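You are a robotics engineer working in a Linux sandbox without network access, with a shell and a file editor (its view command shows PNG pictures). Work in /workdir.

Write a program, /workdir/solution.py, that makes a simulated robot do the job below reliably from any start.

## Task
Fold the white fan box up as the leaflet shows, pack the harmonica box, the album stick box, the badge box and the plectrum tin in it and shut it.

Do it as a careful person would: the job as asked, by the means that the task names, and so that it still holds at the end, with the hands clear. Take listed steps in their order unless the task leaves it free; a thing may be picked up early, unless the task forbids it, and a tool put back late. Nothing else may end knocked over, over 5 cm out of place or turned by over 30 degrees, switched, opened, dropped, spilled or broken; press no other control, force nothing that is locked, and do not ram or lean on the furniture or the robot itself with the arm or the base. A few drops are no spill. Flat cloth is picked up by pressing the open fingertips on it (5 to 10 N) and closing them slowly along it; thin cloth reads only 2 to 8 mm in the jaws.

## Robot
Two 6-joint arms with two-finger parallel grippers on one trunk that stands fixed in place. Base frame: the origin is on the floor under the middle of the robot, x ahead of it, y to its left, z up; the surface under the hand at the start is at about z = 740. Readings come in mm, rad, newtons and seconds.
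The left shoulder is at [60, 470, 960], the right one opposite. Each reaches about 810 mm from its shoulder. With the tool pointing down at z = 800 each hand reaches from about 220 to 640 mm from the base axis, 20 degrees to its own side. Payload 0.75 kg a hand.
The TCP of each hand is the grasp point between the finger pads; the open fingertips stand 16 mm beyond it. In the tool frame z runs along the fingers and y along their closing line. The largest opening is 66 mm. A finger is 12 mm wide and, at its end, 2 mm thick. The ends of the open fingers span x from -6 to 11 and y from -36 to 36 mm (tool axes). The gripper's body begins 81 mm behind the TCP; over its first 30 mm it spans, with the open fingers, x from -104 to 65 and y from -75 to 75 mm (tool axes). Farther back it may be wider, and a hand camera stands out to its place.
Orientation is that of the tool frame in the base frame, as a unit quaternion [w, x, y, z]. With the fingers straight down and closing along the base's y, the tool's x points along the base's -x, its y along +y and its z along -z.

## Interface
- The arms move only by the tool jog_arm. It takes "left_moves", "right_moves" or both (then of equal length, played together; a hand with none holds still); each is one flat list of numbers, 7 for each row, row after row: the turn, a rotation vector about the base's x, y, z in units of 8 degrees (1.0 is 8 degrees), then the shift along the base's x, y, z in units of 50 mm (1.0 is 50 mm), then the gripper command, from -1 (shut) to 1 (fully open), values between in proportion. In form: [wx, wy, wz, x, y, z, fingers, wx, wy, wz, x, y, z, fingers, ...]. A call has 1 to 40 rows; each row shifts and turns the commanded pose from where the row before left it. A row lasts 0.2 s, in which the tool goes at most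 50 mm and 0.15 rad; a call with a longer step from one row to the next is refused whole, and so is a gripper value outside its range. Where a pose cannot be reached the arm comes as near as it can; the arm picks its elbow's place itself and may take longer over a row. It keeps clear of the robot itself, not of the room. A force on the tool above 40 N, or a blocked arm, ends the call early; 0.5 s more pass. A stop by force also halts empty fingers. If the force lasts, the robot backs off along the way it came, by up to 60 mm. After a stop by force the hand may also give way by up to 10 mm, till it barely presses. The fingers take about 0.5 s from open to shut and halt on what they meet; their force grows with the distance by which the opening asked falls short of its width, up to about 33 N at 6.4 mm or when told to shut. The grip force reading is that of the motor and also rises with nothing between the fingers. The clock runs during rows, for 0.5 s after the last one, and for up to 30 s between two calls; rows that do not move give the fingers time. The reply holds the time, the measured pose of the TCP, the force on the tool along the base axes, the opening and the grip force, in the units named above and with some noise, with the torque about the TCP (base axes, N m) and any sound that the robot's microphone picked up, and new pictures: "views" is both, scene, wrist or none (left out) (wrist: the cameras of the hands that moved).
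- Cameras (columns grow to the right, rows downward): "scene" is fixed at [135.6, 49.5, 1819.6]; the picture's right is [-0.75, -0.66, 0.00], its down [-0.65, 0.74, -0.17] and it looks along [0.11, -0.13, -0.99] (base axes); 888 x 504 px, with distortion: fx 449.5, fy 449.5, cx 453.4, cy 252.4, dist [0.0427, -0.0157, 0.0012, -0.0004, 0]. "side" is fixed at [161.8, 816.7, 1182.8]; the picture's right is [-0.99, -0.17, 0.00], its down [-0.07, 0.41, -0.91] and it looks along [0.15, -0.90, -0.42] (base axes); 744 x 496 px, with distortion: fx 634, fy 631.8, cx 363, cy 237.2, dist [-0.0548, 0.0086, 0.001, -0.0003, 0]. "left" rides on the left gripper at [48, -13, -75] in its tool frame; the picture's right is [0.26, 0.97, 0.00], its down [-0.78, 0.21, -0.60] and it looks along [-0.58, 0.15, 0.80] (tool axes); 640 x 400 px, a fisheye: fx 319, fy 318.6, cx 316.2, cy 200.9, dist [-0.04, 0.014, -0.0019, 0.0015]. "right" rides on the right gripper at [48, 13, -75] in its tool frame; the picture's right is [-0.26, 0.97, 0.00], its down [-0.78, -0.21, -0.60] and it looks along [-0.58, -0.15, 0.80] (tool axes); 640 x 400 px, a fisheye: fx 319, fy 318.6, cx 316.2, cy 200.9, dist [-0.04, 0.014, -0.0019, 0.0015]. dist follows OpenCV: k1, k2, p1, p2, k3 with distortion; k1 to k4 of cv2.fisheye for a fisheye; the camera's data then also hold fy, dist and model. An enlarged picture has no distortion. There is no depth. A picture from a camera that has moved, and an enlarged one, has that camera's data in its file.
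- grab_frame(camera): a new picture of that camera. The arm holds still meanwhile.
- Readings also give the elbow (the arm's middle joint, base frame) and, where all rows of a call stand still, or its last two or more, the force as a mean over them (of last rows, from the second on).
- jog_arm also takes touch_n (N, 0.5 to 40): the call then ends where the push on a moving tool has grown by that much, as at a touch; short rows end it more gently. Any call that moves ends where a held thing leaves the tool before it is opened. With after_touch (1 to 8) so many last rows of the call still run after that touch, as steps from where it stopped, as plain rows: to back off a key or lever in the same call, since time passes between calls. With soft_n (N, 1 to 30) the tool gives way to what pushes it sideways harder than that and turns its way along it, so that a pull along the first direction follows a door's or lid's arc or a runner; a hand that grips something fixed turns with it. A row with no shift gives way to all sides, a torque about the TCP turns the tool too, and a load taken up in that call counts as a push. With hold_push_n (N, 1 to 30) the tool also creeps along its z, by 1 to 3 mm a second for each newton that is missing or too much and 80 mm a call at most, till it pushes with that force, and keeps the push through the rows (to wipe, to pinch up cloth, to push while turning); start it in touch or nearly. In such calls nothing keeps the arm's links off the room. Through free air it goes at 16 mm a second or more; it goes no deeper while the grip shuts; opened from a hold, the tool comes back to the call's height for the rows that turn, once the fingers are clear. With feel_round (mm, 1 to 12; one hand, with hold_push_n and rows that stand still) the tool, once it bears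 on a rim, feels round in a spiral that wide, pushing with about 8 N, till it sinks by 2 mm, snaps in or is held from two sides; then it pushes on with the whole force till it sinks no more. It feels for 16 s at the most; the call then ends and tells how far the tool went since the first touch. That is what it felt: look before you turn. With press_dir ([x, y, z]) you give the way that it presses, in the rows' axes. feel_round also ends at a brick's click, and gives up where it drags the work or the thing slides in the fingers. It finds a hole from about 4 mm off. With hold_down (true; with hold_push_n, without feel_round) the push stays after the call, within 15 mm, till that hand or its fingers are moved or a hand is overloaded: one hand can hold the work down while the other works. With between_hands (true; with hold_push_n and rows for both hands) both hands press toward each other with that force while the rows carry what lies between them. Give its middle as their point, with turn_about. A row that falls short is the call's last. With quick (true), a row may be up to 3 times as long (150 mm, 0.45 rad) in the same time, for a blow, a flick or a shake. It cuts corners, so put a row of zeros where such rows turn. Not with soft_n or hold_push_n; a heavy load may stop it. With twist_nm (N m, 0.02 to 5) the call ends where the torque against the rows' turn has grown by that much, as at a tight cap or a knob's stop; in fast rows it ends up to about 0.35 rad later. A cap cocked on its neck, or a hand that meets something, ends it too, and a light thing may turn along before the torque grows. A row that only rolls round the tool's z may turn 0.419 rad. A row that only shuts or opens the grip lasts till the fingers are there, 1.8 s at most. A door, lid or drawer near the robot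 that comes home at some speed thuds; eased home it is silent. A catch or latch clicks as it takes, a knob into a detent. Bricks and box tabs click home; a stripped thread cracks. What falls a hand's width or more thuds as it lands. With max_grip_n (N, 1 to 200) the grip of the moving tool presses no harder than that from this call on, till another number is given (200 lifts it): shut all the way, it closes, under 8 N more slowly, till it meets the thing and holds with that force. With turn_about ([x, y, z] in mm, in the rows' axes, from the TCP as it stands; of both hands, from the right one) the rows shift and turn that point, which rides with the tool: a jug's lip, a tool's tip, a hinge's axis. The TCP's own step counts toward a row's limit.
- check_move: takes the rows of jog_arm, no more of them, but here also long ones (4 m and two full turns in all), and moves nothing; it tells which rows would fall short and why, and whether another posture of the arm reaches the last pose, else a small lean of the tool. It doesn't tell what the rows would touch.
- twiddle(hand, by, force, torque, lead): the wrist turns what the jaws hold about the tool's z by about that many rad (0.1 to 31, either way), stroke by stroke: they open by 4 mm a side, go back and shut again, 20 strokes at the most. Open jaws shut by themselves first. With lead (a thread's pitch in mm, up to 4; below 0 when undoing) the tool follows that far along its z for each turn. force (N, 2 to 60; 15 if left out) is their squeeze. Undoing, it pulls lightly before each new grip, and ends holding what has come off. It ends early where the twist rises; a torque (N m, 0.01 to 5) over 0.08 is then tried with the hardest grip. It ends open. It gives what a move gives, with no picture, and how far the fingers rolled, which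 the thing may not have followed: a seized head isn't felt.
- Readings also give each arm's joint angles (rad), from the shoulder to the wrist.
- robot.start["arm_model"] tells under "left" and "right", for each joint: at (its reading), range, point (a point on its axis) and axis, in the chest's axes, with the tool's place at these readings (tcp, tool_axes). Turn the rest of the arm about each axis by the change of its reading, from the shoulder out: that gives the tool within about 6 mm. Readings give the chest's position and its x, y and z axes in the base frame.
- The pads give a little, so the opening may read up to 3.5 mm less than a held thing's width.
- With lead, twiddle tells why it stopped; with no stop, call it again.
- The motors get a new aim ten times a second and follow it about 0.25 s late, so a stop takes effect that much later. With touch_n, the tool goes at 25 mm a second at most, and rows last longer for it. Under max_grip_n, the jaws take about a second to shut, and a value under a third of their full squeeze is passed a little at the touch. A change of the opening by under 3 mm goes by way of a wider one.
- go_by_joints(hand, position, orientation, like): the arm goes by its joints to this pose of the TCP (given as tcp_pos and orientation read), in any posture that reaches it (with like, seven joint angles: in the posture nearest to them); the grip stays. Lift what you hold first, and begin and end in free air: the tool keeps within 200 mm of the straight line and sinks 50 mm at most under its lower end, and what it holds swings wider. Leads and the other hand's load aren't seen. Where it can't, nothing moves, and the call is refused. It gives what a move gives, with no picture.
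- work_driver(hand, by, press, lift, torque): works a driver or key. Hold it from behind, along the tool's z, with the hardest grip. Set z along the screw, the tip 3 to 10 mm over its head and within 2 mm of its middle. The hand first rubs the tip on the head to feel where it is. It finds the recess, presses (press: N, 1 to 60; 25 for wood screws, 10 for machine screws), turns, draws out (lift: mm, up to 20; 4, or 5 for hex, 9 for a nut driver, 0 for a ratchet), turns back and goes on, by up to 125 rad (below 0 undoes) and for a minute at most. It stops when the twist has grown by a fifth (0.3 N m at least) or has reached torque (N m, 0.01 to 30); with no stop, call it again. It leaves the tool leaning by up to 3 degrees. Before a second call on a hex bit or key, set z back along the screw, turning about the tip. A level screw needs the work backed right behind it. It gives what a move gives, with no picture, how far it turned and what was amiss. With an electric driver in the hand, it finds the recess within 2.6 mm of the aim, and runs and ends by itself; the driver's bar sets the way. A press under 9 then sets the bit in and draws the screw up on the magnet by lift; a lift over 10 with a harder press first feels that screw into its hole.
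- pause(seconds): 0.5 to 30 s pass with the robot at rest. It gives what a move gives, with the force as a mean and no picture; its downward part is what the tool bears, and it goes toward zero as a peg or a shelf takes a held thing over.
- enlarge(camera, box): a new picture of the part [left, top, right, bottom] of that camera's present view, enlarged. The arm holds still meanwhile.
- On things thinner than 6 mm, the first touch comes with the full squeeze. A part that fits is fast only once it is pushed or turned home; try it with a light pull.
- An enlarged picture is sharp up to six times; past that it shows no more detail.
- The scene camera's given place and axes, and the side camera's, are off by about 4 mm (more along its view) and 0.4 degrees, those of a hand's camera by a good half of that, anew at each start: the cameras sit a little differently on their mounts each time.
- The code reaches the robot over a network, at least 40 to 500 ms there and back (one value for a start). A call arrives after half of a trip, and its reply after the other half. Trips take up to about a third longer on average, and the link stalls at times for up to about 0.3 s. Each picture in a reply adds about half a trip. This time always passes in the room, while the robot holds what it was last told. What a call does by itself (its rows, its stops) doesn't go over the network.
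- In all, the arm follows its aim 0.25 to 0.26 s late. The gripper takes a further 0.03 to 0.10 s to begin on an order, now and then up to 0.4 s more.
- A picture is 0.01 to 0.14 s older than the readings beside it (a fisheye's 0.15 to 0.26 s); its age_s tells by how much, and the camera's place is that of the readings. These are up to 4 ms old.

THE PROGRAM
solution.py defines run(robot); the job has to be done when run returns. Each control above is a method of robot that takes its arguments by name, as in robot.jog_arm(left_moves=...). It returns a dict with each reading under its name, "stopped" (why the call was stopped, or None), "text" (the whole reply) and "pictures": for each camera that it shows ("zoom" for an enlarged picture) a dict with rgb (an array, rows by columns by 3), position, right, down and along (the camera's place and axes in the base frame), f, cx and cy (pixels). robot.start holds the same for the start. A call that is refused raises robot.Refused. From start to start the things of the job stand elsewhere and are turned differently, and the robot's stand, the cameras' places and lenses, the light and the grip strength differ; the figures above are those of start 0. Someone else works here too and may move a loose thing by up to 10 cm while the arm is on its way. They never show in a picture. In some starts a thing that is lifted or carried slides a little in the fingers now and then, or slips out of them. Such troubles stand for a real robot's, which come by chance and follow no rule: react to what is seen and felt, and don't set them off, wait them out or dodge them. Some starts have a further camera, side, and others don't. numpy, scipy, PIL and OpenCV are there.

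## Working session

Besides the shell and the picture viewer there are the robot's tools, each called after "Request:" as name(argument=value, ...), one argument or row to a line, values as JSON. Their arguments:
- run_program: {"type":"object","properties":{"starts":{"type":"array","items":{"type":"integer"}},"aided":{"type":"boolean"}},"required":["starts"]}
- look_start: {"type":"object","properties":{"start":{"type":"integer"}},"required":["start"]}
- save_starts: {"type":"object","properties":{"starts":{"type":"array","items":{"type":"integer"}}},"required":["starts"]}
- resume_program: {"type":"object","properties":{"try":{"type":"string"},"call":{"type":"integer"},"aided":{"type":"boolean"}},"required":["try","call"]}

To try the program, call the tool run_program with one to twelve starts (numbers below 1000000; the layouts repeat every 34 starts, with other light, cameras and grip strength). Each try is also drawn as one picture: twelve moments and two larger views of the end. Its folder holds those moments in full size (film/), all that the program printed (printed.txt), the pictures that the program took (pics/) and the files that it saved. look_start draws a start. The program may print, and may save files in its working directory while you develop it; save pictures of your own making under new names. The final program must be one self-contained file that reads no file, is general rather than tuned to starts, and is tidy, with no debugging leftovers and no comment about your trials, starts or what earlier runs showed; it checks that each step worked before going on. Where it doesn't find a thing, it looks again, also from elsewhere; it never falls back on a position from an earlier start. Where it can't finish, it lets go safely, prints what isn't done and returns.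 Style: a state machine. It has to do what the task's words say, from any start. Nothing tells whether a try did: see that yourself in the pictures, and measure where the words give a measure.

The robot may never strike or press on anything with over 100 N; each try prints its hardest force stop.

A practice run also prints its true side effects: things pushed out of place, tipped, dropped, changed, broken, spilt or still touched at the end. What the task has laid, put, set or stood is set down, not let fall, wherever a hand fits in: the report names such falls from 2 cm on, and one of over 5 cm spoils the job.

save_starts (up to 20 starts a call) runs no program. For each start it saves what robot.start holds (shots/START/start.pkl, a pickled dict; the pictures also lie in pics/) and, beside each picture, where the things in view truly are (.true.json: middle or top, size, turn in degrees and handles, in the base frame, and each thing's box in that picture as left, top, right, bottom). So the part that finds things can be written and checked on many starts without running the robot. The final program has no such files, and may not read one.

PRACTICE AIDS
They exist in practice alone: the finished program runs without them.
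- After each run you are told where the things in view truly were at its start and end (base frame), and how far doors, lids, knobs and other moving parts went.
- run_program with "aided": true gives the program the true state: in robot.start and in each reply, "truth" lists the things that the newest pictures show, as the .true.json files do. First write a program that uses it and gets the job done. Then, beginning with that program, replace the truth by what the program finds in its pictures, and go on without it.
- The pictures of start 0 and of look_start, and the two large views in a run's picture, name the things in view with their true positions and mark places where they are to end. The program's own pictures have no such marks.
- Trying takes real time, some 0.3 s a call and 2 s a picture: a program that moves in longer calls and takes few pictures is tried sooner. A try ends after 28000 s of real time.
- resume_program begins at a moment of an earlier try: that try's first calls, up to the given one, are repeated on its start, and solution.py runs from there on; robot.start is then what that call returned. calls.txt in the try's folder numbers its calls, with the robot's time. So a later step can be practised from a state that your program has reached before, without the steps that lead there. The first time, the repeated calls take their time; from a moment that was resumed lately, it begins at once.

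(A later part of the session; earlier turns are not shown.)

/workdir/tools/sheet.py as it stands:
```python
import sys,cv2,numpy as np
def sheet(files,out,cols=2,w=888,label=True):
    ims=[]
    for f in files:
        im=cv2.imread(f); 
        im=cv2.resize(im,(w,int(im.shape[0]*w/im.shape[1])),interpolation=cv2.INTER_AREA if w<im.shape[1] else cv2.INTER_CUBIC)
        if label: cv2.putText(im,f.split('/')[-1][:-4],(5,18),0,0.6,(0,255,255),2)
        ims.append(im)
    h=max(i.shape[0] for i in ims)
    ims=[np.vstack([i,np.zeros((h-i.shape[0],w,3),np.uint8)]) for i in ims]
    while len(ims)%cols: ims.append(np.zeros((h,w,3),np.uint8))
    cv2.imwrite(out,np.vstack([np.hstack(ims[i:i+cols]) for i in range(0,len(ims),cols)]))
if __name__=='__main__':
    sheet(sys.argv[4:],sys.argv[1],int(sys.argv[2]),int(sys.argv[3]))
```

```bash
cd /workdir; R=$(ls -d runs/* | tail -1); cat $R/printed.txt | cut -c1-190 | head -26; python3 tools/sheet.py /tmp/s.png 3 600 $R/pics/*_side.png $R/pics/*zoom*.png
```

```text
[70] hold l [ 0.  34.5  8.8] err [ 0.  -0.5  2.1] F [ 4.  -5.  24.5] w 29.8 t 114.5
[71] held box [-6. 15.  1.] -1.0 0 {'lbe': 56, 'rbe': 61, 'ls': 66, 'rs': 62, 'lfe': 64}
[74] edge r [   5.3 -179.7    1. ] err [-0.3 -1.5  0.2] F [ -2.2 -12.1   3.9] w 66.0 t 120.6
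[75] primed r [   4.1 -183.8    4.7] err [-1.2  0.3 -1.8] F [ 2.8  1.3 -2. ] w 64.5 t 122.3
[75] primed box [-7. 15.  1.] -1.0 0 {'lbe': 56, 'rbe': 61, 'ls': 66, 'rs': 62, 'lfe': 64, 'rfe': 66}
[77] edge r [   4.3 -179.5    1.1] err [-1.4 -1.6  0.2] F [-0.9 -9.   0. ] w 65.3 t 125.2
[78] end up r [   4.6 -174.7   28.6] err [ 0.4 -3.1 -0.6] F [-0.5 -9.9 -1.2] w 65.4 t 127.3
[78] end up box [-7. 15.  1.] 0.0 0 {'lbe': 56, 'rbe': 61, 'ls': 66, 'rs': 62, 'iw': 8, 'wt': 9, 'fw': 7, 'lfe': 64, 'rfe': 66}
   79 ['stopped in row 7 (right hand): the force on the tool passed its limit at 40 N (the readings are from after the stop); the commanded pose is now the measured one']
  STOP stopped in row 7 (right hand): the force on the tool passed its limit at 40 N (the readings are from after the stop); the commanded pose is now the measured one
[79] under r [  12.  -176.5    0.7] err [0. 0. 0.] F [ 0.3 -0.7 -0.6] w 64.2 t 129.8
[79] under box [-4. 19.  1.] 1.0 0 {'lbe': 56, 'rbe': 61, 'ls': 66, 'rs': 62, 'iw': 1, 'wt': 1, 'lfe': 64, 'rfe': 66}
[80] corner r [   2.2 -113.3    0.9] err [-2.2  6.8 -0.1] F [-2.2 -4.2  2.9] w 64.1 t 133.0
[80] corner box [-3. 81.  1.] -2.0 0 {'lbe': 56, 'rbe': 61, 'ls': 66, 'rs': 62, 'lfe': 64, 'rfe': 66}
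[81] front 15 r [   3.7 -112.4   13.9] err [-0.8  3.4  1.8] F [ 0.4 -0.7 -3.1] w 64.1 t 134.2
[81] front 15 box [-3. 83.  1.] -2.0 0 {'lbe': 56, 'rbe': 61, 'ls': 66, 'rs': 62, 'lfe': 64, 'rfe': 66}
[82] front 30 r [   3.6 -104.4   23.4] err [-0.8  4.5  1.5] F [ 0.7 -1.3 -2.8] w 64.1 t 135.4
[82] front 30 box [-3. 83.  1.] -2.0 0 {'lbe': 56, 'rbe': 61, 'ls': 66, 'rs': 62, 'lfe': 64, 'rfe': 66}
[83] front 45 r [  2.2 -96.3  30.9] err [-2.2  4.5  1.2] F [ 0.1 -0.9 -0.9] w 64.1 t 136.6
[83] front 45 box [-3. 83.  1.] -2.0 0 {'lbe': 56, 'rbe': 61, 'ls': 66, 'rs': 62, 'lfe': 64, 'rfe': 66}
[84] front 60 r [  1.7 -85.5  35.8] err [-2.8  5.9  1.1] F [-1.4 -3.4  0.2] w 64.1 t 137.8
[84] front 60 box [-3. 83.  1.] -2.0 0 {'lbe': 56, 'rbe': 61, 'ls': 66, 'rs': 62, 'lfe': 64, 'rfe': 66}
[85] front 75 r [  1.9 -76.1  39.8] err [-2.6  5.8  1.1] F [-1.8 -2.   1.1] w 64.1 t 139.0
[85] front 75 box [-3. 83.  1.] -2.0 0 {'lbe': 56, 'rbe': 61, 'ls': 66, 'rs': 62, 'lfe': 64, 'rfe': 66}
[86] front 92 r [  0.8 -64.5  40.1] err [-3.6  5.7 -0.1] F [-2.  -1.7  0.7] w 64.1 t 140.2
[86] front 92 box [-3. 83.  1.] -2.0 0 {'lbe': 56, 'rbe': 61, 'ls': 66, 'rs': 62, 'lfe': 64, 'rfe': 66}
```

View /tmp/s.png

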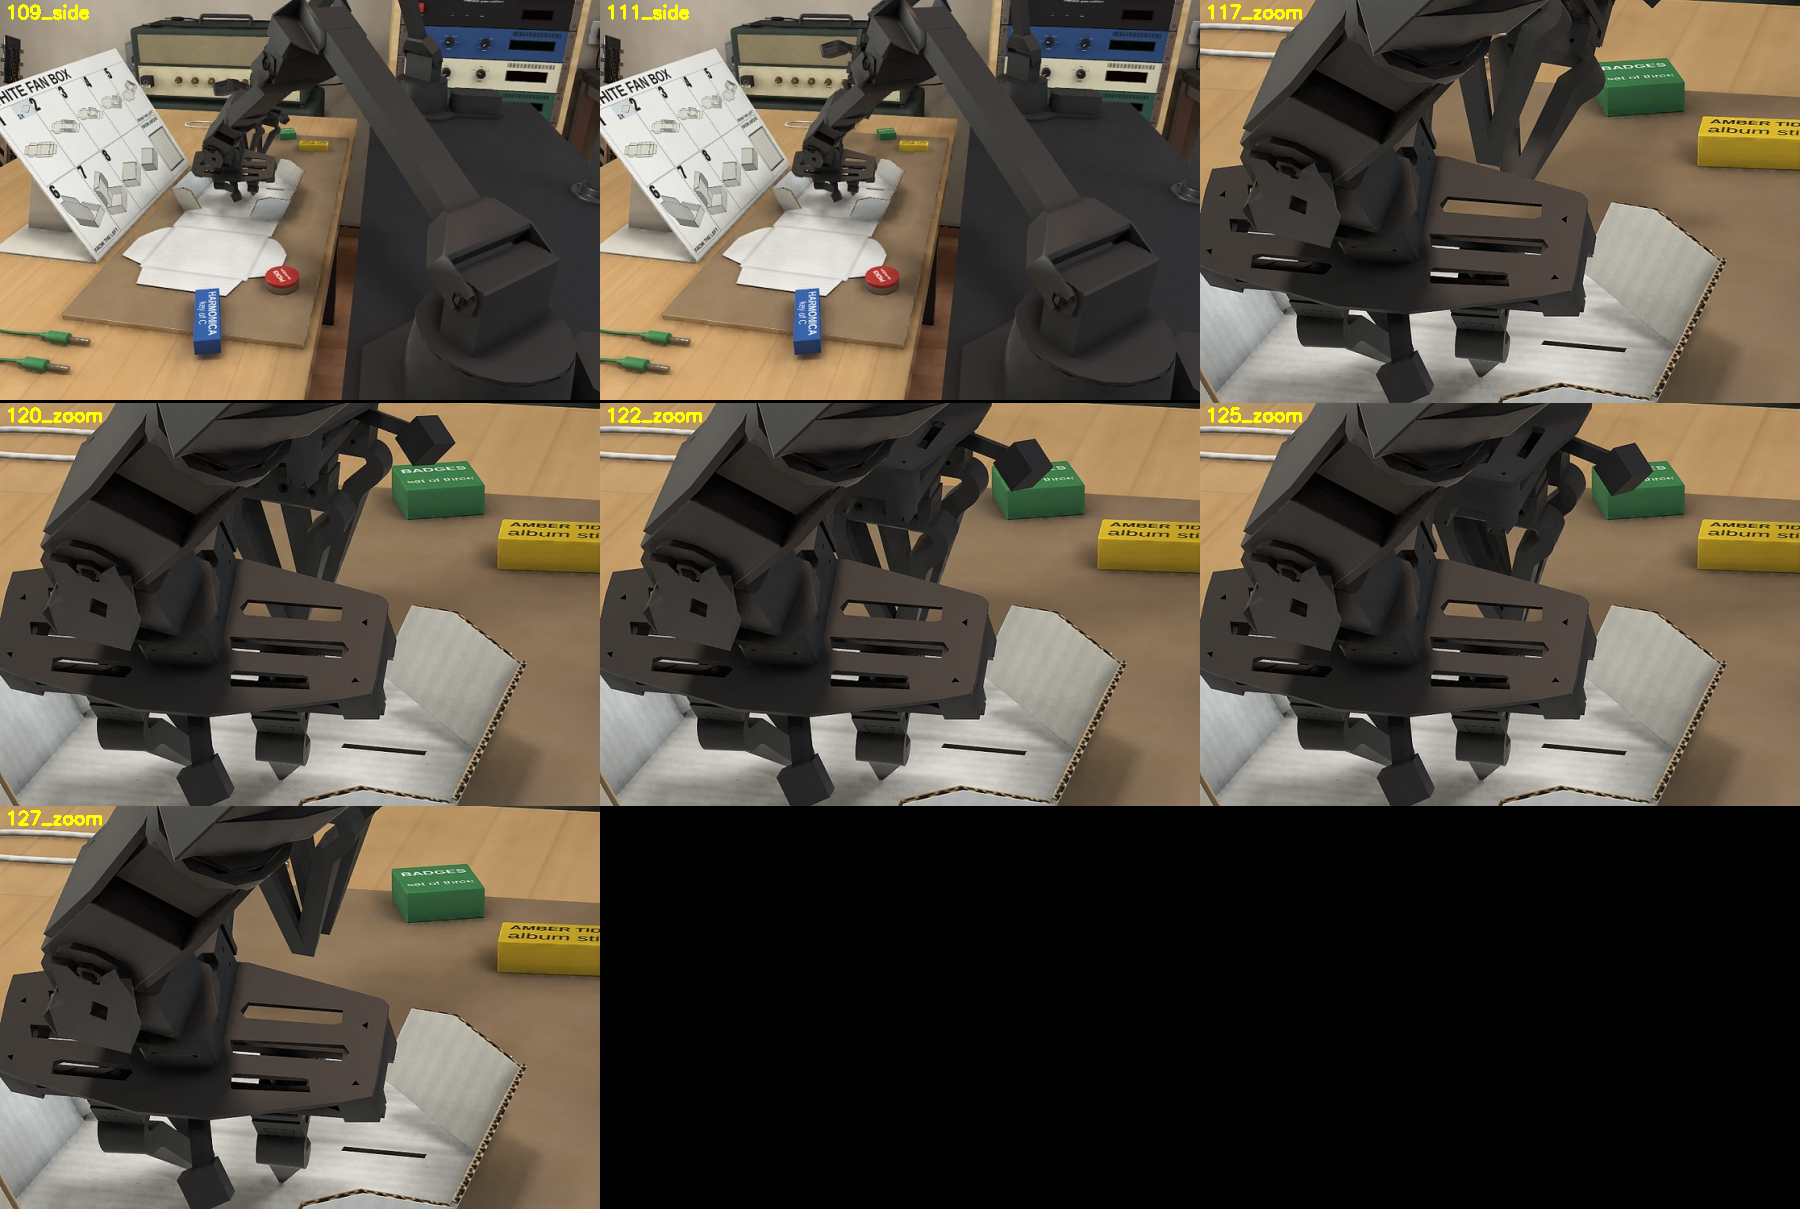

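```bash
cd /workdir; ls; ls dev tools runs
```

```text
dev
pics
runs
shots
solution.py
start0
tools
dev:
e1.py
e10.py
e11.py
e12.py
e13.py
e14.py
e15.py
e2.py
e3.py
e4.py
e5.py
e6.py
e7.py
e8.py
e9.py
f1.py
lib0.py
lib1.py
lib2.py
model.py

runs:
003_start0
004_start0
005_start0
006_start0
007_start0
008_start0
009_start0
010_start0
011_start0
012_start0
013_start0
014_start0
015_start0
016_start0
017_start0
018_start0
019_start0
020_start0
021_start0
022_start0
023_start0
024_start0
025_start0
026_start0
027_start0
028_start0
029_start0
030_start0
031_start0
032_start0
033_start0
034_start0

tools:
mk.py
rect.py
sheet.py
```

```bash
cd /workdir; cat dev/lib2.py; cat dev/f1.py; cat dev/e10.py dev/e15.py; cat tools/mk.py
```

```text
import numpy as np, cv2, time, pickle
from scipy.spatial.transform import Rotation as Rot
np.set_printoptions(precision=1,suppress=True,linewidth=160)
A=lambda *v: np.array(v,float)
def unit(v): v=np.asarray(v,float); return v/np.linalg.norm(v)
def rv(v):
    a=np.linalg.norm(v)
    if a<1e-12: return np.eye(3)
    x,y,z=np.asarray(v)/a; K=np.array([[0,-z,y],[z,0,-x],[-y,x,0]])
    return np.eye(3)+np.sin(a)*K+(1-np.cos(a))*K@K
def logR(R): return Rot.from_matrix(R).as_rotvec()
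def q2R(q): return Rot.from_quat([q[1],q[2],q[3],q[0]]).as_matrix()
def R2q(R): q=Rot.from_matrix(R).as_quat(); return [float(q[3]),float(q[0]),float(q[1]),float(q[2])]
def tool(az,tilt,roll=0):
    a,t,r=np.radians([az,tilt,roll])
    return rv([0,0,a])@rv([0,-t,0])@np.diag([-1.,1,-1])@rv([0,0,r])
TIP=16.0
JI=[0,1,3,4,5,6]
class Kin:
    def __init__(s,m,chest):
        s.at=np.array(m['at'])[JI]; s.ax=np.array([unit(m['axis'][i]) for i in JI]); s.pt=np.array(m['point'])[JI]+chest
        s.R0=Rot.from_matrix(np.array(m['tool_axes']).T).as_matrix(); s.p0=np.array(m['tcp'])+chest+TIP*s.R0[:,2]; s.lim=np.array(m['range'])[JI]
    def fk(s,q,full=False):
        R=np.eye(3); t=np.zeros(3); ax=np.empty((6,3)); pt=np.empty((6,3))
        for i in range(6):
            ax[i]=R@s.ax[i]; pt[i]=R@s.pt[i]+t
            r=rv(s.ax[i]*(q[i]-s.at[i])); t=t+R@(s.pt[i]-r@s.pt[i]); R=R@r
        p=R@s.p0+t
        return (p,R@s.R0,np.vstack([np.cross(ax,p-pt).T,ax.T]),pt) if full else (p,R@s.R0)
    def ik(s,p,R,q,n=30):
        S,E,C=s.pt[[1,2,4]]; a,b=np.linalg.norm(E-S),np.linalg.norm(C-E)
        def polar(w):
            r=min(np.linalg.norm(w),a+b-.1); u=np.arccos(w[2]/np.linalg.norm(w))-np.arccos((a*a+r*r-b*b)/(2*a*r))
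            return A(np.arctan2(w[1],w[0])*s.ax[0,2],u,np.pi-np.arccos((a*a+b*b-r*r)/(2*a*b)))
        q=np.array(q,float); w=p+R@s.R0.T@(C-s.p0)-S; q[:3]=s.at[:3]+polar(w)-polar(C-S)
        for i in range(40):
            if q[1]<s.lim[1,1]-.01: break
            w[:2]*=.997; q[:3]=s.at[:3]+polar(w)-polar(C-S)
        for i in range(n):
            p1,R1,J,_=s.fk(q,True); e=logR(R@R1.T)
            if np.linalg.norm(e)<1e-5: break
            J=J[3:,3:]; d=np.linalg.solve(J.T@J+1e-4*np.eye(3),J.T@e); q[3:]=np.clip(q[3:]+d*min(1,.5/abs(d).max()),s.lim[3:,0],s.lim[3:,1])
        return q,np.linalg.norm(p-p1)+200*np.linalg.norm(e)

STIFF=A(90,320,220,80,100,15)
def gravity(J,pt,p,R):
    ms=[(.8,(pt[1]+pt[2])/2,1),(.9,(pt[2]+pt[4])/2,3),(.9,pt[4]*.6+p*.4-8*R[:,0],5)]
    return np.array([sum(J[3:,i]@np.cross((m[1]-pt[i])/1000,A(0,0,-9.8*m[0])) for m in ms if m[2]>=i) for i in range(6)])
class Arm:
    def __init__(s,h,kin,dq):
        s.h=h; s.kin=kin; s.dq=np.radians(dq); s.c=np.zeros(6); s.s=np.zeros(6); s.F=np.zeros(3)
    def aim(s,q,F):
        p,R,J,pt=s.kin.fk(q,True); g=gravity(J,pt,p,R)
        v=q+J[:3].T@F/1000/STIFF
        play=(A(5,5.2,8.5,2.5,2.8,7.5)+A(0,.85,0,0,0,0)*abs(g))/1000
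        sag=(A(-.7,3.5,7,1,.7,-2)+A(0,2,0,6,9,0)*g)/1000
        return v,play,sag,J
    def step(s,q,F,firm=None):
        v,play,sag,J=s.aim(q,F)
        s.s=np.clip(s.s+(v-s.v)/.001 if firm is None else np.sign(J[:3].T@firm)+(q-s.q)/.002,-1,1); s.v=v; s.q=q
        return v-s.dq-sag-s.c+s.s*play
def W(p=None,R=None,g=None,F=None,v=None,firm=None): return dict(p=p,R=R,g=g,F=F,v=v,firm=firm)
class Bot:
    O=np.zeros(3)
    def __init__(s,robot,dq,mem=None):
        s.r=robot; s.last=robot.start; s.truth={}; s.log=[]; s.n=0; s.cams=CAMS0
        s.take(robot.start)
        s.a={h:Arm(h,Kin(AM0[h],A(0,0,960)),dq[h]) for h in('left','right')}
        for h,a in s.a.items():
            s.sync(h); a.g=float(np.clip(s.last[h+'_gripper_width']/33-1,-1,1))
            if a.g>.97: a.g=1.
            if a.g<-.9: a.g=-1.
        if mem:
            for h,a in s.a.items(): a.__dict__.update({k:np.array(v) for k,v in mem[h].items()}); a.g=float(a.g)
            s.n=mem['n']; s.O=np.array(mem['O'])
    def mem(s): return {'n':s.n,'O':s.O.tolist(),**{h:{k:np.asarray(getattr(a,k)).tolist() for k in('c','s','F','p','R','g','q','u','v')} for h,a in s.a.items()}}
    def take(s,r):
        s.last={**s.last,**r}
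        for x in r.get('truth') or []: s.truth[x['name'].replace('white fan box ','')]=x
    def done(s,r):
        s.n+=1; s.take(r); s.log.append(dict(n=s.n,r={k:v for k,v in r.items() if k not in('pictures','truth')},mem=s.mem()))
        snd=[l for l in r['text'].split('\n') if l and not l.startswith(('stops so far','left_','right_','chest','time_s','truth','left joints','right joints')) and 'cx and cy' not in l and l!='taken']
        if snd: print('  ',s.n,snd)
    def q(s,h):
        R=q2R(s.last[h+'_orientation']); q=np.array(s.last[h+'_joint angles'])[JI]
        return s.a[h].kin.ik(np.array(s.last[h+'_tcp_pos'])+TIP*R[:,2],R,q,4)[0]+s.a[h].dq
    def pose(s,h): return s.a[h].kin.fk(s.q(h))
    def tip(s,h): return s.pose(h)[0]
    def F(s,h): return np.array(s.last[h+'_wrist_force'])
    def sync(s,h):
        a=s.a[h]; a.q=s.q(h); a.p,a.R=a.kin.fk(a.q); a.F=np.zeros(3); a.s=np.zeros(6); a.v=a.q.copy(); a.u=a.step(a.q,a.F)
    def anchor(s,h,p,R):
        a=s.a[h]; q,e=a.kin.ik(p,R,a.q,60); a.F=np.zeros(3); a.c=np.zeros(6); u=a.step(q,a.F); p1,R1=a.kin.fk(u)
        r=s.r.go_by_joints(hand=h,position=[float(x) for x in p1-TIP*R1[:,2]],orientation=R2q(R1),like=[float(x) for x in np.insert(u,2,0)])
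        a.p,a.R,a.q,a.u=p,R,q,u; s.done(r)
    def rows(s,h,way,v,w):
        a=s.a[h]; p,R,g,F,q=a.p,a.R,a.g,a.F,a.q; out=[]
        for x in way:
            p1,R1,g1,F1,vv=[o if x[k] is None else x[k] for k,o in(('p',p),('R',R),('g',g),('F',F),('v',v))]
            d=logR(R1@R.T); n=max(1,int(np.ceil(max(np.linalg.norm(p1-p)/vv,np.linalg.norm(d)/w,np.linalg.norm(F1-F)/8)-1e-6)))
            for i in range(1,n+1):
                t=i/n; pp,RR=p+(p1-p)*t,rv(d*t)@R; q,e=a.kin.ik(pp,RR,q)
                if e>2: print('  IK',h,pp-s.O,round(e,1),q)
                out.append((pp,RR,g+(g1-g)*t,F+(F1-F)*t,q,x['firm']))
            p,R,g,F=p1,R1,g1,F1
        return out
    def move(s,left=None,right=None,v=33,w=.115,rest=0,views=None,learn=0,**kw):
        P={h:s.rows(h,x,v,w) for h,x in(('left',left),('right',right)) if x}
        n=max(len(x) for x in P.values())+rest
        for h in P: P[h]+= [P[h][-1]]*(n-len(P[h]))
        for i in range(0,n,40):
            args={}
            for h in P:
                a=s.a[h]; p,R=a.kin.fk(a.u); m=[]
                for a.p,a.R,a.g,a.F,q,firm in P[h][i:i+40]:
                    a.u=a.step(q,a.F,firm); p1,R1=a.kin.fk(a.u)
                    m+=[*(logR(R1@R.T)/np.radians(8)),*((p1-TIP*R1[:,2]-p+TIP*R[:,2])/50),a.g]; p,R=p1,R1
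                args[h+'_moves']=[float(x) for x in m]
                m=np.reshape(m,(-1,7))
                if np.linalg.norm(m[:,:3],axis=1).max()>1.07 or np.linalg.norm(m[:,3:6],axis=1).max()>.995: args['quick']=True
            if views and i+40>=n: args['views']=views
            r=s.r.jog_arm(**args,**kw); s.done(r)
            if r['stopped']:
                print('  STOP',r['stopped'])
                for h in P: s.sync(h)
                break
        if learn:
            for h in P: s.a[h].c+=learn*(s.q(h)-s.a[h].q)
        return r
    def go(s,h,*way,**kw): return s.move(**{h:list(way)},**kw)
    def by(s,h,d,g=None,F=None,**kw): return s.go(h,W(s.a[h].p+np.asarray(d,float),None,g,F),**kw)
    def show(s,h,tag='',f=0):
        p,R=s.pose(h)
        print(f'[{s.n}] {tag} {h[0]} tip',p+f*R[:,1]-s.O,'err',p-s.a[h].p,'F',s.F(h),'w',s.last[h+'_gripper_width'],'t',s.last['time_s'])
    def grab(s,c):
        r=s.r.grab_frame(camera=c); s.done(r); return r['pictures'][c]
    def zoom(s,c,P,half):
        cam=s.cams[c]
        R=np.array([cam['right'],cam['down'],cam['along']]); p=R@(np.asarray(P)-cam['position'])
        u,v=p[0]/p[2]*cam['f']+cam['cx'],p[1]/p[2]*cam['f']+cam['cy']; k=half/p[2]*cam['f']; H,W=cam['shape']
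        r=s.r.enlarge(camera=c,box=[int(max(0,u-k*W/H)),int(max(0,v-k)),int(min(W,u+k*W/H)),int(min(H,v+k))]); s.done(r); return r['pictures']['zoom']
    def state(s,tag=''):
        b=s.truth['white fan box']
        print(f'[{s.n}] {tag} box',np.array(b['centre'])-s.O,b['yaw'],b.get('tilt'),{''.join(w[0] for w in k.split()):int(t['now']) for k,t in s.truth.items() if 'now' in t and abs(t['now'])>=1})
    def save(s): pickle.dump(s.log,open('log.pkl','wb'))
DQ0={'right':[-1.09,.62,-.95,1.3,2.34,-2.52],'left':[-1.01,-.33,.5,2.67,.22,.17]}
CAMS0={'scene': {'position': [135.6, 49.5, 1819.6], 'right': [-0.7502, -0.6612, 0.0], 'down': [-0.6518, 0.7395, -0.1682], 'along': [0.1112, -0.1262, -0.9857], 'f': 449.5, 'cx': 453.4, 'cy': 252.4, 'shape': (504, 888)}, 'side': {'position': [161.8, 816.7, 1182.8], 'right': [-0.986, -0.1667, 0.0], 'down': [-0.0698, 0.413, -0.9081], 'along': [0.1514, -0.8954, -0.4188], 'f': 634.0, 'cx': 363.0, 'cy': 237.2, 'shape': (496, 744)}}
AM0={'left': {'at': [0.98943, 0.68452, 0.0, 0.8985, 0.00209, 1.58406, 0.98402], 'range': [[-3.05433, 3.05433], [-1.81514, 1.22173], [0.0, 0.0], [0.03491, 3.10669], [-3.05433, 3.05433], [-1.8326, 2.19911], [-3.05433, 3.05433]], 'point': [[60.0, 470.0, -48.0], [60.0, 470.0, 0.0], [60.0, 470.0, 0.0], [189.5, 272.9, 194.8], [299.3, 105.8, 192.3], [354.3, 22.2, 191.1], [352.6, 24.3, 86.4]], 'axis': [[0.0, 0.0, -1.0], [0.8357, 0.5492, 0.0], [0.0, 0.0, 0.0], [0.8357, 0.5492, 0.0], [-0.5492, 0.8356, 0.0123], [0.8357, 0.5492, -0.0021], [0.0157, -0.0202, 0.9997]], 'slides': [False, False, False, False, False, False, False], 'tcp': [351.2, 26.3, -8.6], 'tool_axes': [[-0.9999, 0.0044, 0.015], [0.0047, 0.9998, 0.0201], [-0.0149, 0.0202, -0.9997]]}, 'right': {'at': [0.33161, 0.03229, 0.0, 1.45299, 0.00122, 1.67377, 0.32917], 'range':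 [[-3.05433, 3.05433], [-1.81514, 1.22173], [0.0, 0.0], [0.03491, 3.10669], [-3.05433, 3.05433], [-1.8326, 2.19911], [-3.05433, 3.05433]], 'point': [[60.0, -470.0, -48.1], [60.0, -470.0, 0.0], [60.0, -470.0, 0.0], [125.4, -447.5, 297.9], [313.8, -382.6, 315.0], [408.0, -350.1, 323.6], [406.3, -350.6, 218.8]], 'axis': [[0.0, 0.0, 1.0], [-0.3256, 0.9455, 0.0], [0.0, 0.0, 0.0], [-0.3256, 0.9455, 0.0], [0.942, 0.3245, 0.0854], [-0.3258, 0.9455, 0.0013], [-0.0169, -0.0045, -0.9998]], 'slides': [False, False, False, False, False, False, False], 'tcp': [404.7, -351.0, 123.8], 'tool_axes': [[-0.9999, -0.0018, 0.0161], [-0.0019, 1.0, -0.0044], [-0.0161, -0.0045, -0.9999]]}}
def boxf(b):
    t=b.truth['white fan box']; c=A(*t['centre'][:2],749); R=rv([0,0,np.radians(t['yaw'])]); return lambda *p: c+R@A(*p)
X,Y,Z=np.eye(3); NO=np.zeros(3)
def cs(a): a=np.radians(a); return np.cos(a),np.sin(a)
class Job:
    def __init__(s,b):
        s.b=b; s.see()
    def see(s,tag=None,cam='scene'):
        if tag: s.b.grab(cam); s.b.state(tag)
        t=s.b.truth['white fan box']; s.c=A(*t['centre'][:2],749); s.R=rv(Z*np.radians(t['yaw']))
    def P(s,*p): return s.c+s.R@A(*p)
    def w(s,p,R,o,by=None,F=NO,v=None,firm=None):
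        p=np.asarray(p,float)
        if by is not None: p=p+R[:,1]*np.sign(R[:,1]@by)*o/2
        return W(s.c+s.R@p,s.R@R,o/33-1,s.R@F,v,None if firm is None else s.R@firm)
    def loc(s,h,by=None):
        p,R=s.b.pose(h)
        if by is not None: p=p-R[:,1]*np.sign(R[:,1]@s.R@by)*s.b.last[h+'_gripper_width']/2
        return s.R.T@(p-s.c)
    def show(s,h,tag,by=None): print(f'[{s.b.n}]',tag,h[0],s.loc(h,by),'err',s.b.tip(h)-s.b.a[h].p,'F',s.b.F(h),'w',s.b.last[h+'_gripper_width'],'t',s.b.last['time_s'])
    def up(s,h,z=100):
        p=s.b.a[h].p; return W(A(p[0],p[1],max(p[2],749+z)),F=NO)
    def hold(s,h,p,R,N=20,z=90,o=50):
        p=np.asarray(p,float)+Z*(3+5.5*abs(R[2,0]))
        s.b.go(h,s.up(h,z),s.w(p+Z*z,R,o),s.w(p+Z*8,R,o,v=25),learn=.7)
        s.b.go(h,s.w(p,R,o,v=5),s.w(p,R,o,F=-N*Z)); s.show(h,'hold')
    def slide(s,h,d,N=22):
        p=s.b.a[h].p; d=s.R@np.asarray(d,float); F=5*unit(d)-12*Z
        s.b.go(h,W(p,F=F),W(p+d+2*unit(d),F=F,v=8),W(p+d,F=-N*Z)); s.see('slid')
    def poker(s,d,R,lean=14,yaw=8):
        z=R[:,2]/abs(R[2,2]); z=unit(z-d*(z@d)+d*np.tan(np.radians(lean))); u=-z+d*(z@d); u[2]=0
        y=rv(Z*np.radians(yaw)*np.sign(np.cross(u,d)[2]))@d*np.sign(R[:,1]@d); x=unit(np.cross(rv(np.cross(y,Z)*np.sign(y@d)*np.radians(lean))@y,z))
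        return np.array([x,np.cross(z,x),z]).T
    def touch(s,h,edge,d,R,N):
        b=s.b; x=R[:,0]*np.sign(R[2,0]); e=np.asarray(edge,float)+5.5*x
        b.go(h,s.w(e-d*7+Z*5,R,66,d,v=25),learn=.7)
        b.go(h,s.w(e-d*7,R,66,d,v=5),s.w(e-d*7,R,66,d,-8*Z),s.w(e-d*7,R,66,d,4*d-8*Z),s.w(e+d,R,66,d,4*d-8*Z,4),s.w(e+d,R,66,d,d*N-8*Z,firm=d)); s.show(h,'edge',d)
        return s.loc(h,d)
    def arc(s,p0,d,R,L,angles,N,V,v=8):
        way=[s.w(p0,R,66,d,d*N-Z,firm=d)]
        for a in angles:
            c,n=cs(a); way.append(s.w(p0+L*(d*(1-c)+Z*n),R,66,d,N*(d*c-Z*n)+V*(.43*a+6.8)/12*(d*n+Z*c),v,firm=d))
        return way
    def lift(s,h,edge,d,R,L,V=2.3,top=45,z=90,N=12):
        b=s.b; R=s.poker(d,R); e=np.asarray(edge,float); o='left' if h=='right' else 'right'
        b.move(**{h:[s.up(h,z),s.w(e-d*7+Z*z,R,66,d),s.w(e-d*7+Z*25,R,66,d)],o:[W(F=-32*Z-4*d)]})
        for k in range(4):
            p0=s.touch(h,e,d,R,10); b.go(h,*s.arc(p0,d,R,L,[np.degrees(7/L)],10,V),s.w(p0+Z*4.5,R,66,d,5*d,v=3),s.w(p0+Z*4.5-d*5,R,66,d,v=3),views='scene'); b.state('primed')
            p0=s.touch(h,e,d,R,10); b.go(h,*s.arc(p0,d,R,L,np.linspace(0,top,6)[1:],9,V),views='scene'); s.show(h,'lifted',d); b.state()
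            if (b.tip(h)-b.a[h].p)@d<7: break
            b.go(h,s.w(e-d*7+Z*40,R,66,d))
        return R,p0
    def over(s,h,hinge,d,R,L,end=135,r=38,V=2.3):
        b=s.b; H=np.asarray(hinge,float); way=[]; z0=5*abs(R[2,0])
        for a in np.arange(60,end+1,15):
            c,n=cs(a)
            p=H-d*(L*c+1.5*n)+Z*min(L*n-4,r) if a<90 else H-d*(r*c+1.5*n)+Z*(1.5+r*n-4.5*c*(a>90)*(a-90)/90+z0)
            way.append(s.w(p,R,66,d,V*2*(d*n+Z*c),v=14))
            if a in(90,135,180): b.go(h,*way,views='scene'); way=[]; s.show(h,f'over {a}',d); b.state()
    def side(s,sx):
        d=-sx*X; R,p0=s.lift('right',(sx*139.4,-42,0),d,tool(90,17),51)
        s.over('right',(sx*89,-40,0),d,R,51)
        s.b.go('right',s.w((sx*55,-40,25),R,66,d),s.w((sx*80,-40,50),R,66,d),s.w((sx*85,-40,80),R,66,d),v=20); s.see('free')
    def ear(s,h,sx,sy,end=135,r=42,o=36):
        d=-sx*X
        def at(a,dz=None):
            c,n=cs(a); R=rv(np.cross(d,Z)*np.radians(np.interp(a,[20,130],[4,-8])))@tool(-sy*90,28)
            return s.w(A(sx*(94-r*n),sy*(68.5+r*c),(np.interp(a,[20,135],[25,17]) if dz is None else 17+dz))+6*R[:,0],R,o,d)
        s.b.go(h,s.up(h,75),at(-38,63),{**at(-38),'v':22})
        for a0,a1 in((-20,30),(45,90),(105,end)): s.step(h,f'ear {a1}',*[at(a) for a in np.arange(a0,a1+1,15 if a0>0 else 25)],v=14,by=d)
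        s.step(h,'ear free',at(end-25,0),at(end-50,0),at(end-75,0),at(end-90,5),at(end-90,58),v=20,by=d)
    def jaws(s,T,L,R0,x=0,F=NO,v=None):
        """fingertips T (toward -Y) and L given as (Y,z)"""
        d=np.subtract(L,T); R=rv(X*np.arctan2(d[1],d[0]))@R0
        return s.w(A(x,*(np.add(T,L)/2)),R,min(66,np.linalg.norm(d)),F=F,v=v)
    def step(s,h,tag,*way,by=None,cam='scene',**kw):
        s.b.go(h,*way,views=cam,**kw); s.show(h,tag,by); s.b.state(tag)
    def front(s):
        h='right'; b=s.b; d=Y; R=s.poker(d,tool(0,10)); e=A(0,-178.2,0)
        b.move(right=[s.up(h,90),s.w(e-d*7+Z*90,R,66,d),s.w(e-d*7+Z*25,R,66,d)],left=[W(F=-30*Z-3*d)])
        p0=s.touch(h,e,d,R,10); s.step(h,'primed',*s.arc(p0,d,R,56,[8],10,1.5),s.w(p0+Z*5,R,66,d,5*d,v=3),s.w(p0+Z*5-d*5,R,66,d,v=3),by=d)
        p0=s.touch(h,e,d,R,10); s.step(h,'end up',*s.arc(p0,d,R,56,[10,20,30],9,1.5),by=d)
        x,z0=p0[0],p0[2]
        s.step(h,'under',s.w((x,-160,22),R,66,d,4*d,10),s.w((x,-145,8),R,66,d,4*d,10),s.w((x,-135,z0),R,66,d,3*d-2*Z,8),by=d)
        s.step(h,'corner',s.w((x,-121,z0),R,66,d,5*d-2*Z,5),by=d)
        for a,r in((15,47),(30,44),(45,42),(60,40),(75,40),(92,40)):
            c,n=cs(a); s.step(h,f'front {a}',s.w((x,-71-r*c-1.5*n,z0+r*n-1),R,66,d,3*(d*n+Z*c),10),by=d)
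        b.grab('side')
        s.step(h,'free',s.w((x,-100,35),R,66,d),s.w((x,-125,35),R,66,d),s.w((x,-135,110),R,66,d),by=d); b.grab('side')
    def roll(s):
        h='right'; b=s.b; R0=tool(0,6); J=lambda T,L,**k: s.jaws(T,L,R0,**k)
        b.go(h,J((-170,80),(-129,109)),J((-170,40),(-129,69)),learn=.7)
        for T,L in(((-140,40),(-99,69)),((-110,40),(-69,69)),((-90,40),(-49,69)),((-73,40),(-33,68)),((-72,40),(-28,53)),((-72,35),(-33,35)),((-72,27),(-46,25)),((-72,24),(-56,23)),((-71,24),(-63,23))):
            s.step(h,f'roll {T} {L}',J(T,L,v=12),by=Y)
            if L[1] in(68,35,25) or L[0]==-63: b.zoom('side',s.P(0,-60,40),90)
        s.step(h,'open',J((-80,24),(-52,24)),J((-80,70),(-52,70)),by=Y); b.zoom('side',s.P(0,-60,40),90)
def run(robot):
    b=Bot(robot,DQ0); b.O=A(*b.truth['white fan box']['centre'][:2],749); j=Job(b)
    b.anchor('left',A(380,60,900),tool(-40,0)); b.anchor('right',A(400,-330,950),tool(30,0))
    j.hold('left',(0,35,0),tool(-70,35))
    j.slide('left',(0,35,0),tool(-70,35),(-14,0,0))
    j.side(1); j.slide('left',(0,35,0),tool(-70,35),(18,0,0)); j.side(-1); b.grab('side')
    j.ear('right',1,-1,tool(90,20)); j.ear('right',-1,-1,tool(90,20)); b.grab('side')
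    b.go('left',j.up('left',90),j.w((0,130,100),tool(-70,35),0))
    j.hold('right',(0,-25,0),tool(80,25))
    j.ear('left',1,1,tool(-70,35)); j.ear('left',-1,1,tool(-70,35)); b.grab('side')
    b.save()
def run(robot):
    b=Bot(robot,DQ0,MEM); b.grab('scene'); j=Job(b)
    b.go('left',W(F=NO),j.w((0,35,16),tool(-90,42),50),j.w((0,35,16),tool(-90,42),30)); j.hold('left',(0,35,0),tool(-90,42),28,z=10,o=30); j.see('held')
    j.front(); j.roll()
    b.save()
import sys,pickle,glob
# mk.py "files" [run n]
src=''.join(open('/workdir/dev/'+f+'.py').read() for f in sys.argv[1].split(','))
mem=None
if len(sys.argv)>2:
    L=pickle.load(open(glob.glob('/workdir/runs/'+sys.argv[2]+'*/log.pkl')[0],'rb')); mem=[l for l in L if l['n']==int(sys.argv[3])][-1]['mem']
open('/workdir/solution.py','w').write(src+'\nMEM='+repr(mem)+'\n')
```

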